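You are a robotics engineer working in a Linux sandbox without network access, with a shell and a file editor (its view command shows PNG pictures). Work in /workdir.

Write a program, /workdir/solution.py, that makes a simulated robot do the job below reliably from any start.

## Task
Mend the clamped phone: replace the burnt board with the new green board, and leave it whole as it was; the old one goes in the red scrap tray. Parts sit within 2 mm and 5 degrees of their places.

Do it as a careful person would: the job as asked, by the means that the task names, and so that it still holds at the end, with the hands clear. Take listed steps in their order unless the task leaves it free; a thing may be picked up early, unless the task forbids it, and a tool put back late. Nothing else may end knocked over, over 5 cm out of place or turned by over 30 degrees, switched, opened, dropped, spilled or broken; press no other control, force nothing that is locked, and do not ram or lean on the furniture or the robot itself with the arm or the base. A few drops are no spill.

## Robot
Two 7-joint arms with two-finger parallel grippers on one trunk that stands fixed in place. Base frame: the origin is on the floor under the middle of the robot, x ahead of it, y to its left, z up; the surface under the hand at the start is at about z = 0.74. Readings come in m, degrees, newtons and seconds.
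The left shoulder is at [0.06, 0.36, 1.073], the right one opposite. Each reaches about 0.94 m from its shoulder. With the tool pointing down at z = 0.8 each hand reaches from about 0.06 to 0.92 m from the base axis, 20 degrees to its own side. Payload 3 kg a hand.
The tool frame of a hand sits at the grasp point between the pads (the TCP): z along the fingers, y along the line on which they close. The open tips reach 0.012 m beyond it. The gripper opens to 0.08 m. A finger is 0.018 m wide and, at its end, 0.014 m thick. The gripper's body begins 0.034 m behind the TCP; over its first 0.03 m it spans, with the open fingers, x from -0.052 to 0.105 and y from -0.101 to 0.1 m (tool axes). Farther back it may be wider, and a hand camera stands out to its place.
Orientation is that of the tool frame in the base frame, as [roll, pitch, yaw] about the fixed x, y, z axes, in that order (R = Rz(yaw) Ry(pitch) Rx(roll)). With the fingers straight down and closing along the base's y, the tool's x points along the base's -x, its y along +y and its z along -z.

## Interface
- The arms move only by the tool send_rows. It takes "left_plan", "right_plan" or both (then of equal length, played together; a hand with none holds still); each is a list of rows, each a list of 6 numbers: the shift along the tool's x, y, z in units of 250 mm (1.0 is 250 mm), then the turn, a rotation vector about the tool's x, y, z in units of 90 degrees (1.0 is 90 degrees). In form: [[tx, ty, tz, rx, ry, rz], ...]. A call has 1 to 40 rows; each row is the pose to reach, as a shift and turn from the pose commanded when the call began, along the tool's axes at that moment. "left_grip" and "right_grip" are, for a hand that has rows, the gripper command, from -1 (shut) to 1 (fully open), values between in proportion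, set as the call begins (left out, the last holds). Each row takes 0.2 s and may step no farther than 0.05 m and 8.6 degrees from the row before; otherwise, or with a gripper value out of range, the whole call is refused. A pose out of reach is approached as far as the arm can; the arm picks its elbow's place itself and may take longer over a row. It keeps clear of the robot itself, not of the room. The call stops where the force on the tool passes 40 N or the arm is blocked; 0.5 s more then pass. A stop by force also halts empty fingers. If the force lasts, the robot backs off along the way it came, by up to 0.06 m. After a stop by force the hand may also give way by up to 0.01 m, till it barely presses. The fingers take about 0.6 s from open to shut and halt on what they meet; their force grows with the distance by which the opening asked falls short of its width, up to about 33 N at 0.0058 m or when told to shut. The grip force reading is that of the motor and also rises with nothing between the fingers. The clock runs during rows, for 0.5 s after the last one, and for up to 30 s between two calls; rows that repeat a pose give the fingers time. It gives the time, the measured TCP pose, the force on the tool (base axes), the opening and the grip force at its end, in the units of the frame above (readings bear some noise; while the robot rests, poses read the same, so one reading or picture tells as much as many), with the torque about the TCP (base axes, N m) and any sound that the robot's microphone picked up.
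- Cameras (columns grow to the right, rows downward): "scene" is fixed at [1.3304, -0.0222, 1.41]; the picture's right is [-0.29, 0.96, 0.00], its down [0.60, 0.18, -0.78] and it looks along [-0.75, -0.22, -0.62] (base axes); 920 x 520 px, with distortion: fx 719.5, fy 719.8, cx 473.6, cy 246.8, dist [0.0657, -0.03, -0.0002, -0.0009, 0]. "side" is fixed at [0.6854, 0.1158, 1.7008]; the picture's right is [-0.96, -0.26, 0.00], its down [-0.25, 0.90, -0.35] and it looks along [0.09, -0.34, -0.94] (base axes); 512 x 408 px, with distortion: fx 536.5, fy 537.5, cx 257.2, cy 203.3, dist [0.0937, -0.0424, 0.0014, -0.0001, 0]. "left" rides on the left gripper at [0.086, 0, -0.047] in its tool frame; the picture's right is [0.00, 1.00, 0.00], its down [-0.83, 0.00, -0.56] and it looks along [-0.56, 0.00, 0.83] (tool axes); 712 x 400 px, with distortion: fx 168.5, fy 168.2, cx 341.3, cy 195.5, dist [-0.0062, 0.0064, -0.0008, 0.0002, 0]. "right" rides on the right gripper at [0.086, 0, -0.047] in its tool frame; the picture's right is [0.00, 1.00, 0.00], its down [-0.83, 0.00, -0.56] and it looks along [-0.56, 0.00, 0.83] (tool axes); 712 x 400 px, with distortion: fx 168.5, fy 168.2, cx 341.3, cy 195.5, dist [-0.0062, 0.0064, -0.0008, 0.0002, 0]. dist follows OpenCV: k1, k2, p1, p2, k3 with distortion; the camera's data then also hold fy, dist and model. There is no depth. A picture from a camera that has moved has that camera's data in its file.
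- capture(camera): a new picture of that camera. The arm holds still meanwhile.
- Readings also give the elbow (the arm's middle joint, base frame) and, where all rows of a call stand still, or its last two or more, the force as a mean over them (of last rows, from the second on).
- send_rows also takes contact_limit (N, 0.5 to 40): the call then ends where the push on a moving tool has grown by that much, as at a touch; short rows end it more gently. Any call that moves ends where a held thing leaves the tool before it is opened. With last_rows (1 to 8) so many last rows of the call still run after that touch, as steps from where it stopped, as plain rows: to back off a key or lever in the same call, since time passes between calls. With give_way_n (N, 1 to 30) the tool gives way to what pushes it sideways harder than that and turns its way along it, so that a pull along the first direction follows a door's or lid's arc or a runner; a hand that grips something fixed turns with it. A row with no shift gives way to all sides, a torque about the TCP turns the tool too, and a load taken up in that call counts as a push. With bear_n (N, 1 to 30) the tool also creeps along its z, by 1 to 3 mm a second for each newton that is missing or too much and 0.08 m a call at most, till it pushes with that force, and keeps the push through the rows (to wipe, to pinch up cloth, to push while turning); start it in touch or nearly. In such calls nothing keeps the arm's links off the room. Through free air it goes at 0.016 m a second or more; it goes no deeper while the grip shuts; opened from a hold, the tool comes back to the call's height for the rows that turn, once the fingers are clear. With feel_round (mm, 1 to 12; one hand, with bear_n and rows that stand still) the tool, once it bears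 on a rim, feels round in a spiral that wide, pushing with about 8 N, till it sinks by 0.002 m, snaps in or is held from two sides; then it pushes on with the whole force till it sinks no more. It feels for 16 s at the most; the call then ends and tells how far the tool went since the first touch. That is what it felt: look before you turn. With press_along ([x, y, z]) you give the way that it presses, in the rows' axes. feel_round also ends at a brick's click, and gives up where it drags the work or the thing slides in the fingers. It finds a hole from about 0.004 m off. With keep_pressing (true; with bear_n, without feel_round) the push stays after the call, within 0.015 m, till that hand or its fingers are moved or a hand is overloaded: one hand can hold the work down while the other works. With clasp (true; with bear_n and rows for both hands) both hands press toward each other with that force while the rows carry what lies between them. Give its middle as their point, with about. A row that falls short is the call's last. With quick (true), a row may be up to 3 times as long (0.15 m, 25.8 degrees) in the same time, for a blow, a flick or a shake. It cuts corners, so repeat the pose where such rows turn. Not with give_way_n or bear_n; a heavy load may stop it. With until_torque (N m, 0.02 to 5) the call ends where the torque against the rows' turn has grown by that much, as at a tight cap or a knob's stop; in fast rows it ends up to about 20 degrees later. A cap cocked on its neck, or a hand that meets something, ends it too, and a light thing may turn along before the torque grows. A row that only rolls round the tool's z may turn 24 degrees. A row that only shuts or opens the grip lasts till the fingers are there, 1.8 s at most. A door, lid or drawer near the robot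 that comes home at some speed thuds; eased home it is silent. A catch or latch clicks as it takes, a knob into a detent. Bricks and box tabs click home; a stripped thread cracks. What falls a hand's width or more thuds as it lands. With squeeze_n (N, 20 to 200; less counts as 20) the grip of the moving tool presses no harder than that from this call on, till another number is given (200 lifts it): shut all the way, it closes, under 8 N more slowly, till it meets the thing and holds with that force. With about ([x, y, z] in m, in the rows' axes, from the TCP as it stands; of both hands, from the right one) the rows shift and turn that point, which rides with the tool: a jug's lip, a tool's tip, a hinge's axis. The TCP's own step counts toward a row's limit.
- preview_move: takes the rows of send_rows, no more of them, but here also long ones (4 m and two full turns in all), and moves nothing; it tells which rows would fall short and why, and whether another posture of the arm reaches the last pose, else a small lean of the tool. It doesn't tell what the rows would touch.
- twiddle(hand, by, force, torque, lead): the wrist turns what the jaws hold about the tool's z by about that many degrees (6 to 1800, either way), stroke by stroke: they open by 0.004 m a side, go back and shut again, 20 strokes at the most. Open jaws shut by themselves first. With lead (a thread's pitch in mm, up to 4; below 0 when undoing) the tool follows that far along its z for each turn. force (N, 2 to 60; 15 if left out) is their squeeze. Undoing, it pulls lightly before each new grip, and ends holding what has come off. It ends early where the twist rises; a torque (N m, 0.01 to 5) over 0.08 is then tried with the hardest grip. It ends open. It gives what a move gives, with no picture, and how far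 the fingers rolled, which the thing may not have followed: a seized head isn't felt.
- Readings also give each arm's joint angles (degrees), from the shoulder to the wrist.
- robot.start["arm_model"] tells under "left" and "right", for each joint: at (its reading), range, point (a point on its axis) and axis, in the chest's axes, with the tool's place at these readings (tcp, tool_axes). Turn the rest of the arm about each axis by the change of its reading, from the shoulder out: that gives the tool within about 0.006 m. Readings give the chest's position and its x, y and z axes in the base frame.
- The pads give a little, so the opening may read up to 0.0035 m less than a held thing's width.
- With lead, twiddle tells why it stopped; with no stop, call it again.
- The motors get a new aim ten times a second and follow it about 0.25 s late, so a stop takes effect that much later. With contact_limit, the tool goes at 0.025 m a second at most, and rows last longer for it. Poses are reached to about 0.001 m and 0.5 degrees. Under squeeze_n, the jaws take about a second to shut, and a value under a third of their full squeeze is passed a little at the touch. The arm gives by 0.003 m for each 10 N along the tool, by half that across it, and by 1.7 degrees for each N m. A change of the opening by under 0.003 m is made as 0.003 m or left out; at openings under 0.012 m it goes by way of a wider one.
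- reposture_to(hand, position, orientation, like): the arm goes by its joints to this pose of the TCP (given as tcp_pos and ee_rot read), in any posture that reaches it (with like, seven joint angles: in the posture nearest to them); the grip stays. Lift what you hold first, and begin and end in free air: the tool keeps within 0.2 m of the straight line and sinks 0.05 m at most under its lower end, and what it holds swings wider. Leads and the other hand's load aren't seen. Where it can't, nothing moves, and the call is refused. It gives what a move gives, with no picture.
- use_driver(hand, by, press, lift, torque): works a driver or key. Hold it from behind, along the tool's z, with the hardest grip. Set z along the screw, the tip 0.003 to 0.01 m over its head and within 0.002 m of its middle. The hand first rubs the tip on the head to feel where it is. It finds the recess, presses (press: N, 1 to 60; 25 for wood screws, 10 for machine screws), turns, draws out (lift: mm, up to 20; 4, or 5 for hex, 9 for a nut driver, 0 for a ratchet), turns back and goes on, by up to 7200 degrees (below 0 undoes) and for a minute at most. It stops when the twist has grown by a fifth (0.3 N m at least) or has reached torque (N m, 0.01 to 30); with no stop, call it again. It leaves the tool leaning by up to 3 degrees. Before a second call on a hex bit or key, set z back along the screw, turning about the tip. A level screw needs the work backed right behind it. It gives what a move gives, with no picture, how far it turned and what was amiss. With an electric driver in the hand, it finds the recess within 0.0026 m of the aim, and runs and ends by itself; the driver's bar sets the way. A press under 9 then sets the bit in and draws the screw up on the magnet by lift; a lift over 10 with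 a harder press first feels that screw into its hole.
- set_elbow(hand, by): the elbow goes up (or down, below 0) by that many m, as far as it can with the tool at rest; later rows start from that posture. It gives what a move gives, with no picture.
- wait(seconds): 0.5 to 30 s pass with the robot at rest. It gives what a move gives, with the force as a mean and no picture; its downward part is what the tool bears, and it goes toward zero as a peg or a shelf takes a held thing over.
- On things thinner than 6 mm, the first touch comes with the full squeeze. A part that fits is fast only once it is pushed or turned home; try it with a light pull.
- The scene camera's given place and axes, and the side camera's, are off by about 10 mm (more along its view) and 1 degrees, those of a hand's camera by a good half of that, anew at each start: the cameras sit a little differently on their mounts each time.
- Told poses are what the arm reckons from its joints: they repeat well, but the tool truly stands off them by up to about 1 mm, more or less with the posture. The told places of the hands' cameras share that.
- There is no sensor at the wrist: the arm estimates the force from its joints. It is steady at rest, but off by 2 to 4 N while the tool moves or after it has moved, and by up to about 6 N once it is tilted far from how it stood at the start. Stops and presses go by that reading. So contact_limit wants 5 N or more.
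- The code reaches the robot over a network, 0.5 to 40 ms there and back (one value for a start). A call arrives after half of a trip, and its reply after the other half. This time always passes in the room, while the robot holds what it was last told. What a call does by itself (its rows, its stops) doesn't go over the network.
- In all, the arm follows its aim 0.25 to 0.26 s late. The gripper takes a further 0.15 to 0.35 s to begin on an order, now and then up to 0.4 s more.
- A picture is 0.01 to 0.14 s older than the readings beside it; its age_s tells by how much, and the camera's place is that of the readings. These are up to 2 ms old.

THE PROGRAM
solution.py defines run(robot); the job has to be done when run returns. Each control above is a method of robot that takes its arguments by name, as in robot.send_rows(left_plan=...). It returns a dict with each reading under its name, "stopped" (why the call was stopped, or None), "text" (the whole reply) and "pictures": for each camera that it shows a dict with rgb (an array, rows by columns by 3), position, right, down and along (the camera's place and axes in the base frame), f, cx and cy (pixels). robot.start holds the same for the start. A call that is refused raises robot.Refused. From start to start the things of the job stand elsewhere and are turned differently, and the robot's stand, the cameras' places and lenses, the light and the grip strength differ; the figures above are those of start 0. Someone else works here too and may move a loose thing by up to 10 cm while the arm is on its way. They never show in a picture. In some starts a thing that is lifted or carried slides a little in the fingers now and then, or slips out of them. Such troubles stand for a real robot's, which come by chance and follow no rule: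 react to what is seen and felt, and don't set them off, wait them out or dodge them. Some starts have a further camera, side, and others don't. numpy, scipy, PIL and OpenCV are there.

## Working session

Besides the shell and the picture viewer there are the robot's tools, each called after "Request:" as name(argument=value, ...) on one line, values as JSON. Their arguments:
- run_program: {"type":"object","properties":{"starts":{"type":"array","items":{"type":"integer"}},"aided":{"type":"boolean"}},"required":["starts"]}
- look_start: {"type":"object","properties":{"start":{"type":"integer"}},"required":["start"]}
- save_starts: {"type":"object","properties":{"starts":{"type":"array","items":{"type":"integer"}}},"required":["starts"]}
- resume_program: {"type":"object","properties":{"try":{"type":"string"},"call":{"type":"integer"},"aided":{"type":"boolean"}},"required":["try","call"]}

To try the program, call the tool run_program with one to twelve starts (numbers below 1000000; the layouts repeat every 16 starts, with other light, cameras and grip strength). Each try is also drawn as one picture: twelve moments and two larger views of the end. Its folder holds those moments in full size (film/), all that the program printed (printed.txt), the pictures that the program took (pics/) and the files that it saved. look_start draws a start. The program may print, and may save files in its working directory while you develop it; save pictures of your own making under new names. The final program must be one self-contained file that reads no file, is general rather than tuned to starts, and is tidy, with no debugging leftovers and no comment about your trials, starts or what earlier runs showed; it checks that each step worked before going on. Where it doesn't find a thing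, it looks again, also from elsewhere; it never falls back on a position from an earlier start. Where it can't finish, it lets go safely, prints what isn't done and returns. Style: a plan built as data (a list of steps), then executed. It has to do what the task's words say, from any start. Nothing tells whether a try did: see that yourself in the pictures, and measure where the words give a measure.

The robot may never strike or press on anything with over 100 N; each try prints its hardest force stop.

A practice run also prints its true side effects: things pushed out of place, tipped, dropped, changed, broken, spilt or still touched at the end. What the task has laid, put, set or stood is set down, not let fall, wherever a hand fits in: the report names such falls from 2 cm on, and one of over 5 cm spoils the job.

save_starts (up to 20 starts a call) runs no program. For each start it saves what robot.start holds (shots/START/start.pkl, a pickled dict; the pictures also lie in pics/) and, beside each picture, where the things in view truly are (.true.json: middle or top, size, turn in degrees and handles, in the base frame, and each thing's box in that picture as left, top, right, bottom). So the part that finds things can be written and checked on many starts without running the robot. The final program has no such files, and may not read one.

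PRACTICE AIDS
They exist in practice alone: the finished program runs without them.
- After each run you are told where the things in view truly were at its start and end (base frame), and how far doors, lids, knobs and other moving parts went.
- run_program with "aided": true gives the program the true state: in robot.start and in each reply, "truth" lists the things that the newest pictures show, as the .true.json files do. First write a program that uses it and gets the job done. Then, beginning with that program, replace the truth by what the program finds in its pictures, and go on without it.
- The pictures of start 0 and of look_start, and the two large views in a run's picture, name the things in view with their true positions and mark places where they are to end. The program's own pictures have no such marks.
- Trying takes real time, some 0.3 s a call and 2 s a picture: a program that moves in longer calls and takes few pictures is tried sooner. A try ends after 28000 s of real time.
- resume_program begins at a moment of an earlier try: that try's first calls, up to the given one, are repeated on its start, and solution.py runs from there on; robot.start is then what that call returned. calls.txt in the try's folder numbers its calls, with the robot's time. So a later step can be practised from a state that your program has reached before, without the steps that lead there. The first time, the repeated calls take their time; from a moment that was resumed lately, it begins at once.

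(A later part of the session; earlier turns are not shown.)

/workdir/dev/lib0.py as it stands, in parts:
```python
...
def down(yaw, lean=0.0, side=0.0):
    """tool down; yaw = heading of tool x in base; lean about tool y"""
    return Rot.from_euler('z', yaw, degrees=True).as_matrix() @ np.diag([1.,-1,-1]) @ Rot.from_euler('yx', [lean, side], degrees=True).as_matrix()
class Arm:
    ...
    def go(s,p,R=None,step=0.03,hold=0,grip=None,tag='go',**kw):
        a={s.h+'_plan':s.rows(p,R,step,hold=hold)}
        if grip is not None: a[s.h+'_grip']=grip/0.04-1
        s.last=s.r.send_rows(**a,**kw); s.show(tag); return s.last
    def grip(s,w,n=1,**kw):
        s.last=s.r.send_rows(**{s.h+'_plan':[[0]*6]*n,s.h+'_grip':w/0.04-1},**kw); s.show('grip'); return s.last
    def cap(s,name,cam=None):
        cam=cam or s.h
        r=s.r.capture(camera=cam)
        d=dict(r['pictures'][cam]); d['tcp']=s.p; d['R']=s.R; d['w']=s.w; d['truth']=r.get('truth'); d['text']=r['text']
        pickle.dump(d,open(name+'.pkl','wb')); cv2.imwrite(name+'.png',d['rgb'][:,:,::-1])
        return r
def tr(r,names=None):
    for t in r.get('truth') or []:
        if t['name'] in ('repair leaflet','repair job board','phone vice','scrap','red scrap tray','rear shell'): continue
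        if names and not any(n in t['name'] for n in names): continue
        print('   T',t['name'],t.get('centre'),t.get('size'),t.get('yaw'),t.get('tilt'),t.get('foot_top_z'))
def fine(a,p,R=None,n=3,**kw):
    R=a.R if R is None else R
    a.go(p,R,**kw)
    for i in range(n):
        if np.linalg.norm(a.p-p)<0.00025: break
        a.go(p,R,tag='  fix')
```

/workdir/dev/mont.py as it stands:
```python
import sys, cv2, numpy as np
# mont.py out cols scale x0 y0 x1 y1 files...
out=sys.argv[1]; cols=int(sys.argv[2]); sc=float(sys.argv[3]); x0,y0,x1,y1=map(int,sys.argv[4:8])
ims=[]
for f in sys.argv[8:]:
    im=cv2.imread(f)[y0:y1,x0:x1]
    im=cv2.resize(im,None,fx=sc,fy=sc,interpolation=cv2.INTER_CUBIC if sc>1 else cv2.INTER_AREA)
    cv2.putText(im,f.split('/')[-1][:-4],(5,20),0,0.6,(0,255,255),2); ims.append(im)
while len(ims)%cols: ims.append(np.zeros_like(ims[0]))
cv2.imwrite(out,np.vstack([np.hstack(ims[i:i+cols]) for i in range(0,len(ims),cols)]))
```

```bash
cd /workdir; grep -v '   T ' runs/003_start0/printed.txt | cut -c1-150 | head -32;  python3 dev/mont.py v.png 3 1.6 190 0 490 360 runs/003_start0/b[1356789].png
```

```text
go t 3.2 p [0.6997, -0.2028, 0.9196] [179.9, 0.0, 90.1] F [-1.9, 0.5, -0.7] T [-0.18, -0.17, 0.1] w 0.08 0.0 q [8.8, 28.7, 5.5, 101.5, -3.5, 49.9, 105
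go t 5.0 p [0.8364, -0.2039, 0.8309] [-179.9, 0.0, 90.0] F [-2.3, 1.3, -0.1] T [-0.17, -0.11, 0.16] w 0.066 0.1 q [9.7, 65.8, 3.4, 49.5, -3.4, 64.9, 1
go t 6.3 p [0.8357, -0.2027, 0.7917] [-180.0, 0.1, 90.0] F [-0.7, 1.2, -0.1] T [-0.18, -0.02, -0.01] w 0.066 0.0 q [10.0, 70.1, 3.1, 47.6, -3.3, 62.5,
  fix t 7.0 p [0.8358, -0.2029, 0.7926] [-180.0, 0.1, 90.0] F [-0.7, 1.0, -0.4] T [-0.16, -0.05, -0.01] w 0.066 0.1 q [10.0, 69.9, 3.1, 47.8, -3.3, 62
grip t 8.6 p [0.836, -0.2034, 0.7928] [-179.9, 0.1, 90.0] F [-0.5, 1.5, -0.1] T [-0.24, -0.07, -0.02] w 0.0511 33.0 q [9.9, 70.1, 3.1, 47.4, -3.3, 62.
pull t 9.7 p [0.836, -0.2034, 0.7929] [-179.9, 0.1, 90.0] F [0.6, 1.7, -4.7] T [-0.24, -0.09, -0.01] w 0.0511 32.6 q [9.9, 70.0, 3.1, 47.5, -3.3, 62.7
[]
pull t 10.8 p [0.836, -0.2035, 0.7972] [179.7, -0.6, 90.0] F [-1.8, 0.0, -1.6] T [-0.07, -0.18, 0.2] w 0.0511 33.0 q [9.6, 68.8, 3.4, 49.1, -3.0, 61.8
['heard: pop']
pull t 12.0 p [0.8366, -0.2036, 0.7987] [-179.9, 0.0, 90.0] F [-2.3, -0.2, -0.8] T [-0.11, -0.19, 0.16] w 0.0511 32.7 q [9.9, 69.4, 3.1, 47.7, -3.3, 6
[]
pull t 13.1 p [0.8362, -0.2037, 0.8001] [-179.9, 0.0, 90.0] F [-2.1, -0.2, -1.5] T [-0.1, -0.15, 0.12] w 0.0511 33.0 q [9.9, 69.2, 3.1, 47.9, -3.2, 63
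[]
pull t 14.2 p [0.8361, -0.2035, 0.8021] [-179.9, 0.0, 90.0] F [-1.9, 0.0, -1.2] T [-0.07, -0.14, 0.07] w 0.0511 33.3 q [9.9, 69.0, 3.0, 48.0, -3.2, 63
[]
pull t 15.3 p [0.8364, -0.2034, 0.8039] [-179.9, 0.0, 90.0] F [-2.0, -0.6, -1.7] T [-0.08, -0.24, 0.13] w 0.0511 33.0 q [9.9, 68.7, 3.0, 48.2, -3.2, 6
[]
pull t 16.4 p [0.8364, -0.2029, 0.8058] [179.6, 0.3, 89.9] F [-1.9, -0.9, -0.9] T [0.0, -0.25, 0.25] w 0.0511 33.4 q [10.1, 67.9, 2.9, 49.5, -3.4, 62.
[]
pull t 17.5 p [0.8364, -0.2026, 0.8078] [-179.7, -0.1, 89.9] F [-1.8, -0.3, -0.8] T [0.02, -0.15, 0.2] w 0.0511 33.0 q [9.9, 68.5, 3.1, 47.9, -3.1, 63
[]
go t 18.4 p [0.8351, -0.2037, 0.8608] [179.8, 0.4, 89.9] F [-1.7, 0.1, -0.1] T [0.1, -0.26, -0.03] w 0.0511 33.3 q [10.1, 62.1, 2.7, 51.9, -3.1, 66.0,
go t 21.5 p [0.5203, -0.2032, 0.8598] [180.0, -0.4, 90.0] F [-1.6, -1.0, -1.0] T [0.08, -0.12, 0.15] w 0.0511 33.1 q [11.8, 11.5, 6.6, 140.4, -2.0, 28
go t 22.6 p [0.5205, -0.2034, 0.7704] [-179.9, 0.1, 90.0] F [-2.4, 0.5, 0.1] T [-0.12, -0.38, 0.03] w 0.0511 33.4 q [20.0, 25.6, -1.0, 137.9, 1.1, 16.
go t 24.2 p [0.52, -0.203, 0.7545] [-179.9, 0.1, 90.0] F [-0.1, -1.0, -0.4] T [0.17, -0.07, -0.02] w 0.0511 32.9 q [22.6, 28.3, -2.9, 137.2, 4.9, 14.8
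grip t 25.4 p [0.52, -0.203, 0.7545] [-179.9, 0.1, 90.0] F [-0.3, -1.1, -0.4] T [0.17, -0.09, -0.02] w 0.066 0.0 q [22.6, 28.3, -2.9, 137.2, 4.9, 14.8
go t 26.7 p [0.5195, -0.2033, 0.8597] [179.9, 0.0, 90.2] F [-1.4, 1.2, -1.4] T [-0.14, -0.11, 0.1] w 0.066 0.1 q [27.7, 11.5, -8.5, 140.5, 3.5, 28.1, 
go t 29.4 p [0.8356, -0.2034, 0.861] [-179.9, 0.1, 90.2] F [-0.6, 0.6, 0.0] T [-0.04, 0.03, 0.07] w 0.066 0.0 q [15.3, 63.1, -7.7, 50.4, 7.4, 67.1, 98
go t 30.5 p [0.8361, -0.2492, 0.8194] [179.9, 0.0, 89.8] F [-2.7, 1.3, 0.5] T [-0.08, -0.01, 0.23] w 0.066 0.1 q [12.4, 63.8, -7.9, 55.3, 8.1, 61.2, 9
go t 31.8 p [0.8365, -0.2604, 0.8295] [-179.9, 19.7, 90.0] F [-1.4, 0.4, -1.0] T [0.1, -0.23, 0.07] w 0.066 0.1 q [19.8, 68.9, -17.7, 46.6, -2.9, 69.9
go t 32.9 p [0.8355, -0.2895, 0.8104] [-180.0, 0.0, 90.2] F [-1.2, 0.5, -2.2] T [-0.06, 0.01, -0.1] w 0.066 0.2 q [9.8, 63.2, -7.9, 58.0, 8.2, 59.3, 9
```

View /workdir/v.png

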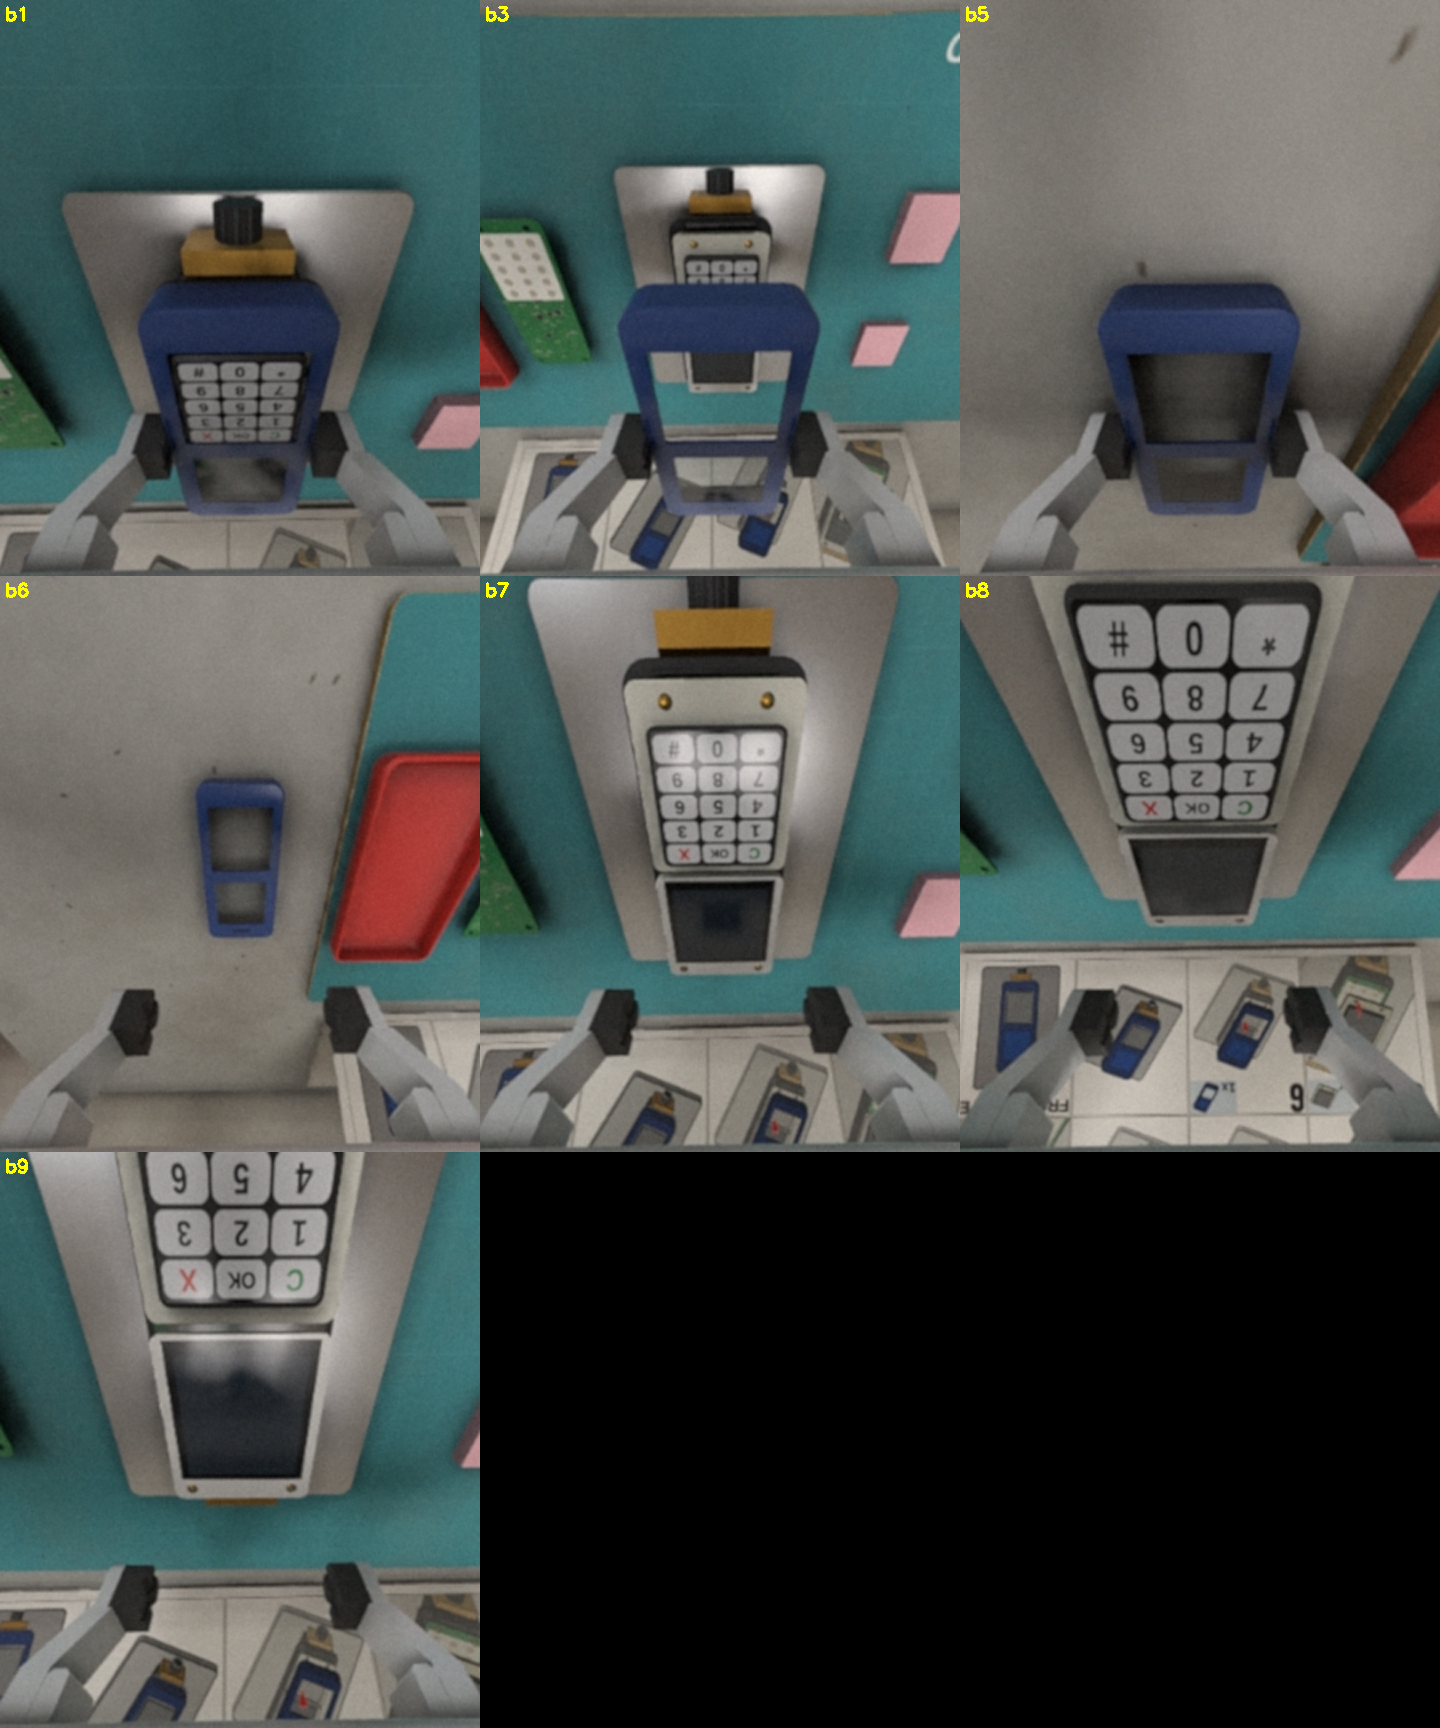

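```bash
cd /workdir; cat >> dev/lib0.py <<'E'
def heard(r): 
    h=[l for l in r['text'].split('\n') if l.startswith('heard')]
    if h: print('   ',h)
def _show(s,tag=''):
    l=s.last;h=s.h
    print(tag,l['time'],l[h+'_tcp_pos'],l[h+'_ee_rot'],'F',l[h+'_contact_force'],'w',l[h+'_gripper_width'],l[h+'_finger_force'],(l['stopped'] or '')[:60],l.get('heard',''))
Arm.show=_show
E
cat > dev/e3.py <<'E'
def run(robot):
    a=Arm(robot); D=down(90)
    a.last=robot.wait(seconds=0.5)
    a.go([0.76,-0.24,0.83],D)
    a.go([0.76,-0.24,0.79],D,grip=0.0); a.cap('c0')
    a.go([0.76,-0.28,0.79],D); a.cap('c1')
    a.go([0.76,-0.24,0.83],D,grip=0.06)
    a.go([0.836,-0.1755,0.82],D)
    fine(a,[0.836,-0.1755,0.797],D,step=0.01)
    a.grip(0.0); tr(a.cap('c2'))
    a.go(a.p+[0,0,0.012],D,step=0.002); tr(a.cap('c3'))
    a.go([0.80,-0.1755,0.85],D)
    a.go([0.72,-0.105,0.85],D)
    a.go([0.72,-0.105,0.775],D); tr(a.cap('c4'),['key'])
    a.go([0.72,-0.105,0.755],D,contact_limit=6); tr(a.cap('c5'),['key'])
    a.grip(0.06)
    a.go([0.72,-0.105,0.85],D)
    a.go([0.836,-0.231,0.85],D)
    a.go([0.836,-0.231,0.81],D); tr(a.cap('c6'))
    fine(a,[0.836,-0.231,0.797],D,step=0.01)
    a.grip(0.0); tr(a.cap('c7'))
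    a.go(a.p+[0,0,0.012],D,step=0.002); tr(a.cap('c8'))
    a.go([0.80,-0.231,0.85],D)
    a.go([0.72,-0.31,0.85],D)
    a.go([0.72,-0.31,0.775],D);
    a.go([0.72,-0.31,0.755],D,contact_limit=6); tr(a.cap('c9'),['scr'])
    a.grip(0.06)
    a.go([0.72,-0.31,0.85],D)
    a.go([0.836,-0.25,0.85],D)
    a.go([0.836,-0.25,0.82],D); tr(a.cap('d0'))
    a.go([0.76,-0.24,0.83],D)
    a.go([0.76,-0.24,0.79],D,grip=0.0); a.cap('d1')
    a.go([0.76,-0.24,0.83],D,grip=0.06)
    a.go([0.836,-0.203,0.82],D)
    fine(a,[0.836,-0.203,0.7945],D,step=0.01)
    a.grip(0.0); tr(a.cap('d2'))
    a.go(a.p+[0,0,0.012],D,step=0.002); tr(a.cap('d3'))
    a.go([0.80,-0.203,0.85],D)
    a.go([0.631,-0.203,0.85],D)
    a.go([0.631,-0.203,0.785],D)
    a.go([0.631,-0.203,0.755],D,contact_limit=6); tr(a.cap('d4'))
    a.grip(0.049)
    a.go([0.631,-0.203,0.85],D); tr(a.cap('d5'))
    a.go([0.836,-0.25,0.85],D)
    a.go([0.836,-0.25,0.82],D); tr(a.cap('d6'))
    a.go([0.76,-0.24,0.83],D)
    a.go([0.76,-0.24,0.79],D,grip=0.0); a.cap('d7')
    a.go([0.76,-0.24,0.83],D,grip=0.06)
E
cat dev/lib0.py dev/e3.py > solution.py; tail -3 runs/003_start0/calls.txt
```

```text
32 32.9 s send_rows
33 32.9 s capture
34 33.0 s capture
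```

Request:
resume_program(try="003_start0", call=34, aided=true)

```text
start 0: the program ran to its end; ended at 102 s after 73 calls; force stops 0; side effects: none; picture: runs/004_start0/film.png
truly, at the start (base frame, m): new green board middle [0.714, -0.203, 0.758], turned 180.0 degrees; small screen middle [0.836, -0.231, 0.787], turned -180.0 degrees; keypad middle [0.836, -0.176, 0.789], turned 180.0 degrees; rear shell middle [0.836, -0.203, 0.781], turned -180.0 degrees; front cover middle [0.836, -0.203, 0.785], turned -180.0 degrees; scrap top [0.631, -0.203, 0.752], turned 180.0 degrees; red scrap tray middle [0.631, -0.203, 0.757], turned 180.0 degrees; repair leaflet middle [0.825, -0.48, 0.873], turned -179.0 degrees
truly, at the end (base frame, m): new green board middle [0.714, -0.203, 0.758], turned 180.0 degrees; small screen middle [0.72, -0.309, 0.75], turned -180.0 degrees; keypad middle [0.719, -0.106, 0.751], turned -180.0 degrees; rear shell middle [0.836, -0.203, 0.781], turned -180.0 degrees; front cover middle [0.52, -0.203, 0.747], turned -180.0 degrees; burnt board middle [0.631, -0.203, 0.754], turned -180.0 degrees; scrap top [0.631, -0.203, 0.752], turned -180.0 degrees; phone vice middle [0.836, -0.203, 0.762], turned -180.0 degrees; repair job board middle [0.836, -0.213, 0.748], turned -180.0 degrees; red scrap tray middle [0.631, -0.203, 0.757], turned -180.0 degrees; repair leaflet middle [0.825, -0.48, 0.873], turned -179.0 degrees
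.007] -180.0 0 [0.748, 0.755]
   T front cover [0.52, -0.203, 0.747] [0.052, 0.12, 0.013] -180.0 0 [0.74, 0.753]
   T burnt board [0.836, -0.203, 0.796] [0.044, 0.11, 0.003] -180.0 0 [0.794, 0.798]
go 87.8 [0.7997, -0.204, 0.8508] [-180.0, -0.1, 89.9] F [-2.6, 1.0, 0.1] w 0.0428 33.0  
go 89.5 [0.6311, -0.2032, 0.8493] [-180.0, 0.3, 90.0] F [-1.1, 0.7, 0.3] w 0.0428 32.4  
go 90.7 [0.6316, -0.2025, 0.785] [-179.9, 0.0, 90.1] F [-1.7, 1.6, 0.0] w 0.0428 33.4  
go 91.8 [0.6312, -0.2027, 0.7785] [-179.9, -0.2, 90.1] F [-0.7, -0.4, 0.5] w 0.0428 33.2 stopped in row 1 (right hand): the force on the tool changed 
   T new green board [0.714, -0.203, 0.758] [0.044, 0.11, 0.003] 180.0 0 [0.756, 0.759]
   T small screen [0.72, -0.309, 0.75] [0.046, 0.053, 0.004] -180.0 0 [0.748, 0.752]
   T keypad [0.719, -0.106, 0.751] [0.046, 0.054, 0.007] -180.0 0 [0.748, 0.755]
   T front cover [0.52, -0.203, 0.747] [0.052, 0.12, 0.013] -180.0 0 [0.74, 0.753]
   T burnt board [0.631, -0.203, 0.768] [0.044, 0.11, 0.003] -180.0 0 [0.766, 0.769]
grip 93.2 [0.6312, -0.2027, 0.7786] [-179.9, -0.2, 90.0] F [-1.0, -0.2, -0.1] w 0.0488 0.0  
go 94.4 [0.631, -0.2035, 0.8494] [179.8, 0.3, 90.0] F [-1.4, 1.1, -0.8] w 0.0488 0.0  
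   T new green board [0.714, -0.203, 0.758] [0.044, 0.11, 0.003] 180.0 0 [0.756, 0.759]
   T small screen [0.72, -0.309, 0.75] [0.046, 0.053, 0.004] -180.0 0 [0.748, 0.752]
   T keypad [0.719, -0.106, 0.751] [0.046, 0.054, 0.007] -180.0 0 [0.748, 0.755]
   T front cover [0.52, -0.203, 0.747] [0.052, 0.12, 0.013] -180.0 0 [0.74, 0.753]
   T burnt board [0.631, -0.203, 0.754] [0.044, 0.11, 0.003] -180.0 0 [0.752, 0.755]
go 96.5 [0.8359, -0.2488, 0.8504] [-179.8, 0.0, 90.2] F [-1.5, 0.6, -1.3] w 0.0488 0.0  
go 97.4 [0.8363, -0.2498, 0.8199] [180.0, 0.0, 90.2] F [-1.2, -0.1, -0.2] w 0.0488 0.0  
   T new green board [0.714, -0.203, 0.758] [0.044, 0.11, 0.003] 180.0 0 [0.756, 0.759]
   T small screen [0.72, -0.309, 0.75] [0.046, 0.053, 0.004] -180.0 0 [0.748, 0.752]
   T keypad [0.719, -0.106, 0.751] [0.046, 0.054, 0.007] -180.0 0 [0.748, 0.755]
   T front cover [0.52, -0.203, 0.747] [0.052, 0.12, 0.013] -180.0 0 [0.74, 0.753]
   T burnt board [0.631, -0.203, 0.754] [0.044, 0.11, 0.003] -180.0 0 [0.752, 0.755]
go 98.7 [0.7601, -0.2394, 0.8294] [179.8, -0.2, 89.7] F [-0.5, 0.2, -0.2] w 0.0488 0.0  
go 100.1 [0.7595, -0.24, 0.7902] [-179.8, -0.1, 90.1] F [-0.6, 0.5, -0.6] w 0.0 24.1  
go 101.5 [0.7606, -0.24, 0.83] [180.0, 0.2, 90.1] F [-1.3, 0.2, -2.6] w 0.0602 0.1
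```

```bash
cd /workdir; grep -A0 -E 'grip|stopped|fix' runs/004_start0/printed.txt | cut -c1-120 | head -32;  python3 dev/mont.py v.png 4 1.4 210 0 470 360 runs/004_start0/{c2,c3,c5,c6,c7,c8,c9,d0,d2,d3,d5,d6}.png; python3 dev/mont.py v2.png 2 1.9 340 0 712 340 runs/004_start0/{c0,c1,d1,d7}.png
```

```text
  fix 41.9 [0.8364, -0.1754, 0.7973] [179.9, 0.0, 90.1] F [-2.0, 1.2, -1.4] w 0.0603 0.1  
  fix 42.6 [0.8353, -0.1756, 0.7961] [179.9, 0.0, 90.1] F [-1.8, 0.7, -1.4] w 0.0603 0.1  
  fix 43.3 [0.8363, -0.1752, 0.7974] [-179.6, 0.2, 89.6] F [-1.9, 0.3, -1.3] w 0.0603 0.0  
grip 44.9 [0.8363, -0.1751, 0.7972] [-179.6, 0.2, 89.6] F [-2.1, 0.3, -1.4] w 0.0449 32.8  
--
go 51.9 [0.7202, -0.1051, 0.7607] [180.0, -0.2, 90.0] F [-1.4, 1.2, 0.7] w 0.0449 32.7 stopped in row 1 (right hand): th
--
grip 52.9 [0.7191, -0.1053, 0.7606] [180.0, -0.1, 90.0] F [-1.2, 0.9, -0.1] w 0.0598 0.0  
--
  fix 58.4 [0.8363, -0.2319, 0.7969] [-179.6, -0.1, 90.0] F [-1.9, 0.1, -1.1] w 0.0598 0.0  
  fix 59.1 [0.8357, -0.2307, 0.7969] [179.7, 0.2, 90.0] F [-1.4, 0.9, -1.5] w 0.0598 0.0  
  fix 59.8 [0.8356, -0.2308, 0.7967] [-179.8, -0.1, 90.0] F [-1.3, 0.7, -1.7] w 0.0598 0.0  
grip 61.5 [0.8363, -0.2314, 0.7974] [-179.9, 0.0, 90.0] F [-1.9, 0.3, -0.9] w 0.0449 33.5  
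--
go 68.5 [0.7197, -0.3092, 0.7606] [180.0, -0.2, 90.0] F [-1.4, -0.2, 1.3] w 0.0449 33.3 stopped in row 1 (right hand): t
--
grip 69.6 [0.7197, -0.3092, 0.7606] [180.0, -0.2, 90.0] F [-1.7, 0.0, 0.8] w 0.0598 0.0  
--
  fix 81.8 [0.8356, -0.2027, 0.7938] [179.9, 0.4, 89.5] F [-2.0, -0.4, -1.6] w 0.0601 0.1  
  fix 82.5 [0.8358, -0.2029, 0.7939] [-180.0, -0.1, 90.1] F [-1.5, -0.3, -0.9] w 0.0601 0.1  
  fix 83.2 [0.8366, -0.2029, 0.7948] [-180.0, -0.1, 90.0] F [-1.4, -0.6, -1.0] w 0.0601 0.2  
grip 84.8 [0.8364, -0.2029, 0.7947] [-180.0, -0.1, 90.0] F [-1.5, -0.6, -0.9] w 0.0428 32.5  
--
go 91.8 [0.6312, -0.2027, 0.7785] [-179.9, -0.2, 90.1] F [-0.7, -0.4, 0.5] w 0.0428 33.2 stopped in row 1 (right hand): 
--
grip 93.2 [0.6312, -0.2027, 0.7786] [-179.9, -0.2, 90.0] F [-1.0, -0.2, -0.1] w 0.0488 0.0  
```

View /workdir/v.png

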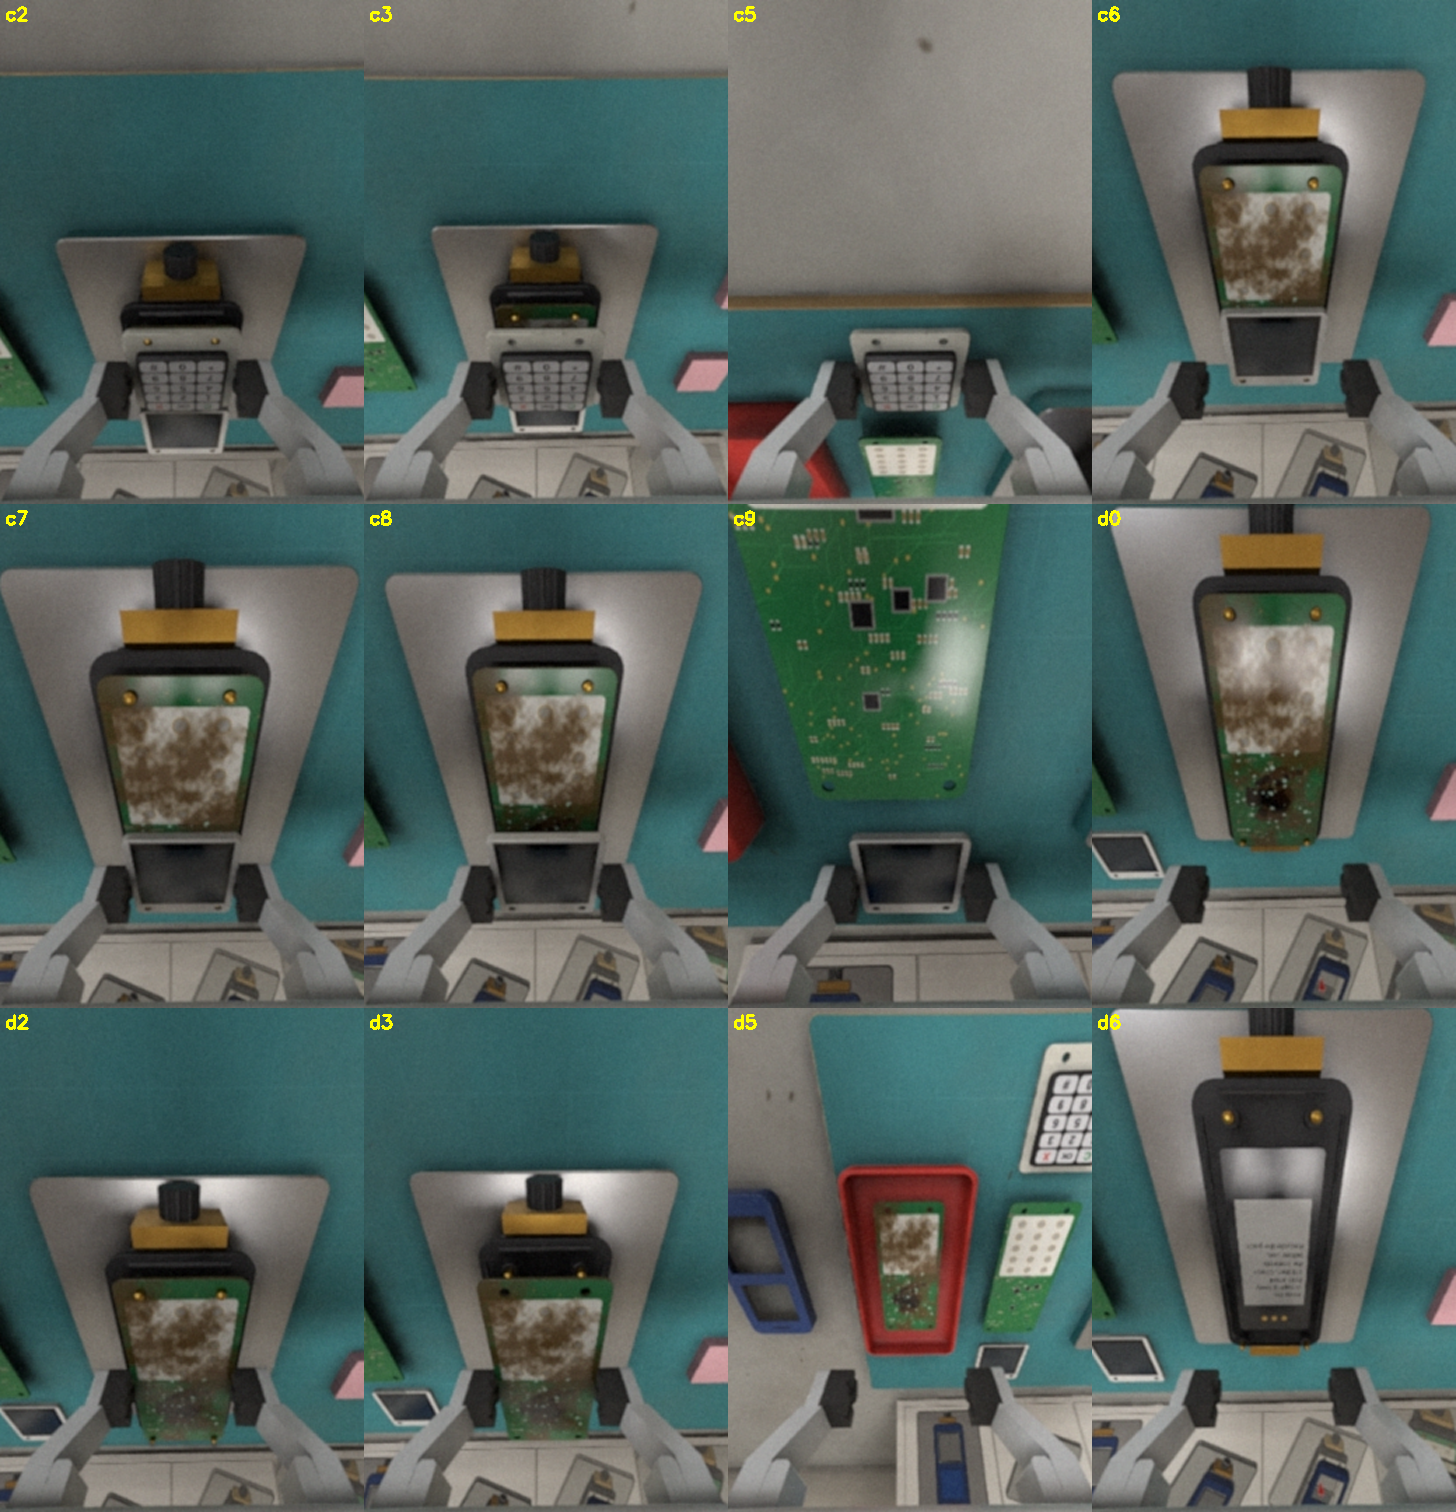

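View /workdir/v2.png

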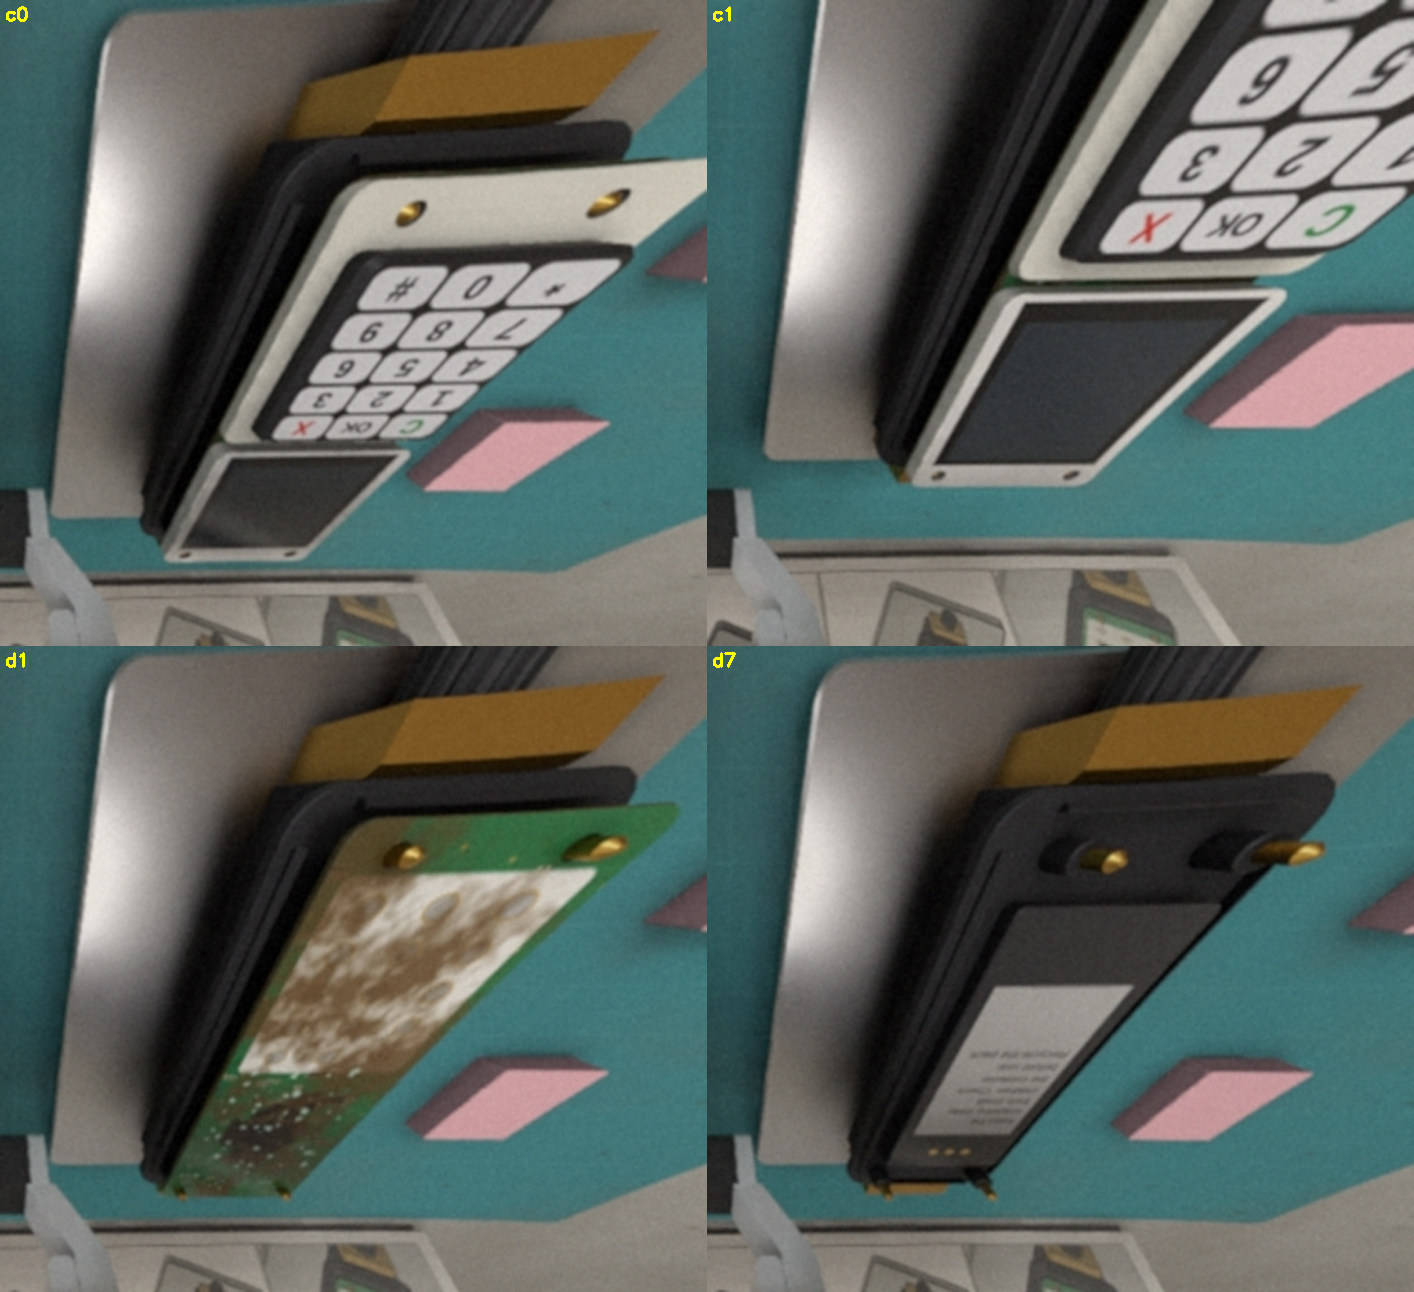

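```bash
cd /workdir; cat >> dev/lib0.py <<'E'
class Arm2(Arm):
    """tracks the commanded pose"""
    def sync(s): s.cp=s.p; s.cR=s.R
    def to(s,p,R=None,step=0.03,hold=0,grip=None,tag='to',ease=False,**kw):
        R=s.cR if R is None else R
        d=s.cR.T@(np.array(p)-s.cp); rv=Rot.from_matrix(s.cR.T@R).as_rotvec(degrees=True)
        n=max(1,math.ceil(np.linalg.norm(d)/step),math.ceil(np.linalg.norm(rv)/7)); n=min(n,40-hold)
        u=(np.arange(n)+1)/n
        if ease:
            n=2*n+1; u=(np.arange(n)+1)/n; u=u*u*(3-2*u)
        rows=[list(map(float,np.r_[d/0.25,rv/90]*k)) for k in u]; rows+= [rows[-1]]*hold
        a={s.h+'_plan':rows}
        if grip is not None: a[s.h+'_grip']=grip/0.04-1
        s.last=s.r.send_rows(**a,**kw); s.cp=np.array(p,float); s.cR=R
        s.err(tag)
        if s.last['stopped']: s.sync()
        return s.last
    def err(s,tag):
        l=s.last
        print(tag,l['time'],np.round(s.cp,4),'e',np.round((s.p-s.cp)*1000,1),np.round(Rot.from_matrix(s.R@s.cR.T).as_rotvec(degrees=True),1),'F',l[s.h+'_contact_force'],'w',s.w,(l['stopped'] or '')[:40],l.get('heard',''))
E
cat > dev/e4.py <<'E'
def run(robot):
    a=Arm2(robot); D=down(90); a.sync()
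    a.to([0.70,-0.203,0.92],D)
    a.to([0.836,-0.203,0.85],D)
    for i in range(3): a.to(a.cp,tag='same')
    for i in range(2): a.last=robot.wait(seconds=1); a.err('wait')
    for i in range(3):
        a.to([0.836,-0.203,0.83],D,tag='dn'); a.to([0.836,-0.203,0.85],D,tag='up')
    for i in range(3):
        a.to([0.836,-0.203,0.83],D,tag='dn-h',hold=3); a.to([0.836,-0.203,0.85],D,tag='up-h',hold=3)
    for i in range(3):
        a.to([0.836,-0.203,0.83],D,tag='dn-s',step=0.002); a.to([0.836,-0.203,0.85],D,tag='up-s',step=0.002)
    for i in range(3):
        a.to([0.836,-0.203,0.83],D,tag='dn-e',step=0.005,ease=True); a.to([0.836,-0.203,0.85],D,tag='up-e',step=0.005,ease=True)
    for i in range(6): a.to(a.cp+[0.0002,0,0],tag='x')
    for i in range(6): a.to(a.cp+[0,0.0002,0],tag='y')
    for i in range(6): a.to(a.cp+[0,0,-0.0002],tag='z')
E
cat dev/lib0.py dev/e4.py > solution.py
```

```text
(no output)
```

Request:
run_program(starts=[0])

```text
start 0: the program ran to its end; ended at 68 s after 49 calls; force stops 0; side effects: none; picture: runs/005_start0/film.png
truly, at the start (base frame, m): new green board middle [0.714, -0.203, 0.758], turned 180.0 degrees; small screen middle [0.836, -0.231, 0.787], turned -180.0 degrees; keypad middle [0.836, -0.176, 0.789], turned 180.0 degrees; rear shell middle [0.836, -0.203, 0.781], turned -180.0 degrees; front cover middle [0.836, -0.203, 0.785], turned -180.0 degrees; scrap top [0.631, -0.203, 0.752], turned 180.0 degrees; red scrap tray middle [0.631, -0.203, 0.757], turned 180.0 degrees; repair leaflet middle [0.825, -0.48, 0.873], turned -179.0 degrees
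truly, at the end (base frame, m): new green board middle [0.714, -0.203, 0.758], turned 180.0 degrees; small screen middle [0.836, -0.231, 0.787], turned -180.0 degrees; keypad middle [0.836, -0.176, 0.789], turned 180.0 degrees; rear shell middle [0.836, -0.203, 0.781], turned -180.0 degrees; front cover middle [0.836, -0.203, 0.785], turned -180.0 degrees; scrap top [0.631, -0.203, 0.752], turned 180.0 degrees; phone vice middle [0.836, -0.203, 0.762], turned -180.0 degrees; repair job board middle [0.836, -0.213, 0.748], turned 180.0 degrees; red scrap tray middle [0.631, -0.203, 0.757], turned 180.0 degrees; repair leaflet middle [0.825, -0.48, 0.873], turned -179.0 degrees
5] [-0.1  0.   0. ] F [-1.9, 0.1, -0.2] w 0.08  
up-s 38.9 [ 0.836 -0.203  0.85 ] e [ 0.2 -0.7  0. ] [-0.1  0.   0. ] F [-3.6, -0.3, -2.0] w 0.08  
dn-e 41.6 [ 0.836 -0.203  0.83 ] e [ 0.  -0.5 -0.1] [-0.1  0.   0. ] F [-2.7, 0.4, -1.7] w 0.08  
up-e 44.3 [ 0.836 -0.203  0.85 ] e [ 0.3 -0.4 -0.4] [-0.1  0.   0. ] F [-2.4, -0.1, -1.5] w 0.08  
dn-e 47.0 [ 0.836 -0.203  0.83 ] e [ 0.3  0.  -0.2] [-0.1  0.   0. ] F [-1.2, 0.5, -0.1] w 0.08  
up-e 49.7 [ 0.836 -0.203  0.85 ] e [ 0.4 -0.3  0. ] [-0.1  0.   0. ] F [-0.8, -0.1, -0.6] w 0.08  
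dn-e 52.4 [ 0.836 -0.203  0.83 ] e [ 0.2 -0.1 -0.5] [-0.1  0.   0. ] F [-1.4, 0.6, -0.5] w 0.08  
up-e 55.1 [ 0.836 -0.203  0.85 ] e [ 0.2 -0.1  0. ] [-0.1  0.   0. ] F [-1.5, 0.6, -1.0] w 0.08  
x 55.9 [ 0.8362 -0.203   0.85  ] e [ 0.  -0.1 -0.2] [-0.1  0.   0. ] F [-1.5, 0.3, -1.2] w 0.08  
x 56.6 [ 0.8364 -0.203   0.85  ] e [-0.2 -0.1 -0.2] [-0.1  0.   0. ] F [-1.2, 0.6, -1.1] w 0.08  
x 57.3 [ 0.8366 -0.203   0.85  ] e [-0.4 -0.1 -0.2] [-0.1  0.   0. ] F [-1.3, 0.5, -1.0] w 0.08  
x 58.0 [ 0.8368 -0.203   0.85  ] e [-0.6 -0.1 -0.2] [-0.1  0.   0. ] F [-1.3, 0.4, -1.3] w 0.08  
x 58.7 [ 0.837 -0.203  0.85 ] e [ 0.   0.2 -0.3] [-0.1  0.   0. ] F [-1.2, 0.5, -0.8] w 0.08  
x 59.4 [ 0.8372 -0.203   0.85  ] e [-0.1  0.2  0. ] [-0.1  0.   0. ] F [-1.4, 0.5, -0.6] w 0.08  
y 60.1 [ 0.8372 -0.2028  0.85  ] e [-0.1  0.  -0.1] [-0.1  0.   0. ] F [-1.2, 0.5, -0.7] w 0.08  
y 60.8 [ 0.8372 -0.2026  0.85  ] e [-0.2 -0.2 -0.1] [-0.1  0.   0. ] F [-1.2, 0.5, -0.7] w 0.08  
y 61.5 [ 0.8372 -0.2024  0.85  ] e [-0.2 -0.4 -0.1] [-0.1  0.   0. ] F [-1.2, 0.7, -0.8] w 0.08  
y 62.2 [ 0.8372 -0.2022  0.85  ] e [-0.1 -0.6 -0.1] [-0.1  0.   0. ] F [-1.1, 0.5, -0.7] w 0.08  
y 62.9 [ 0.8372 -0.202   0.85  ] e [-0.1 -0.8 -0.1] [-0.1  0.   0. ] F [-1.4, 0.5, -0.6] w 0.08  
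y 63.6 [ 0.8372 -0.2018  0.85  ] e [-0.1 -1.  -0.1] [-0.1  0.   0. ] F [-1.2, 0.6, -0.7] w 0.08  
z 64.3 [ 0.8372 -0.2018  0.8498] e [-0.1 -1.   0.1] [-0.1  0.   0. ] F [-1.3, 0.5, -0.8] w 0.08  
z 65.0 [ 0.8372 -0.2018  0.8496] e [-0.1 -1.   0.3] [-0.1  0.   0. ] F [-1.4, 0.5, -0.7] w 0.08  
z 65.8 [ 0.8372 -0.2018  0.8494] e [-0.5 -0.4 -0.7] [-0.1  0.   0. ] F [-1.3, 0.1, -0.4] w 0.08  
z 66.5 [ 0.8372 -0.2018  0.8492] e [-0.4 -0.3 -0.4] [-0.1  0.   0. ] F [-1.4, -0.1, -0.8] w 0.08  
z 67.2 [ 0.8372 -0.2018  0.849 ] e [-0.4 -0.4 -0.2] [-0.1  0.   0. ] F [-1.2, 0.1, -0.6] w 0.08  
z 67.9 [ 0.8372 -0.2018  0.8488] e [-0.4 -0.4 -0. ] [-0.1  0.   0. ] F [-1.2, 0.1, -0.6] w 0.08
```

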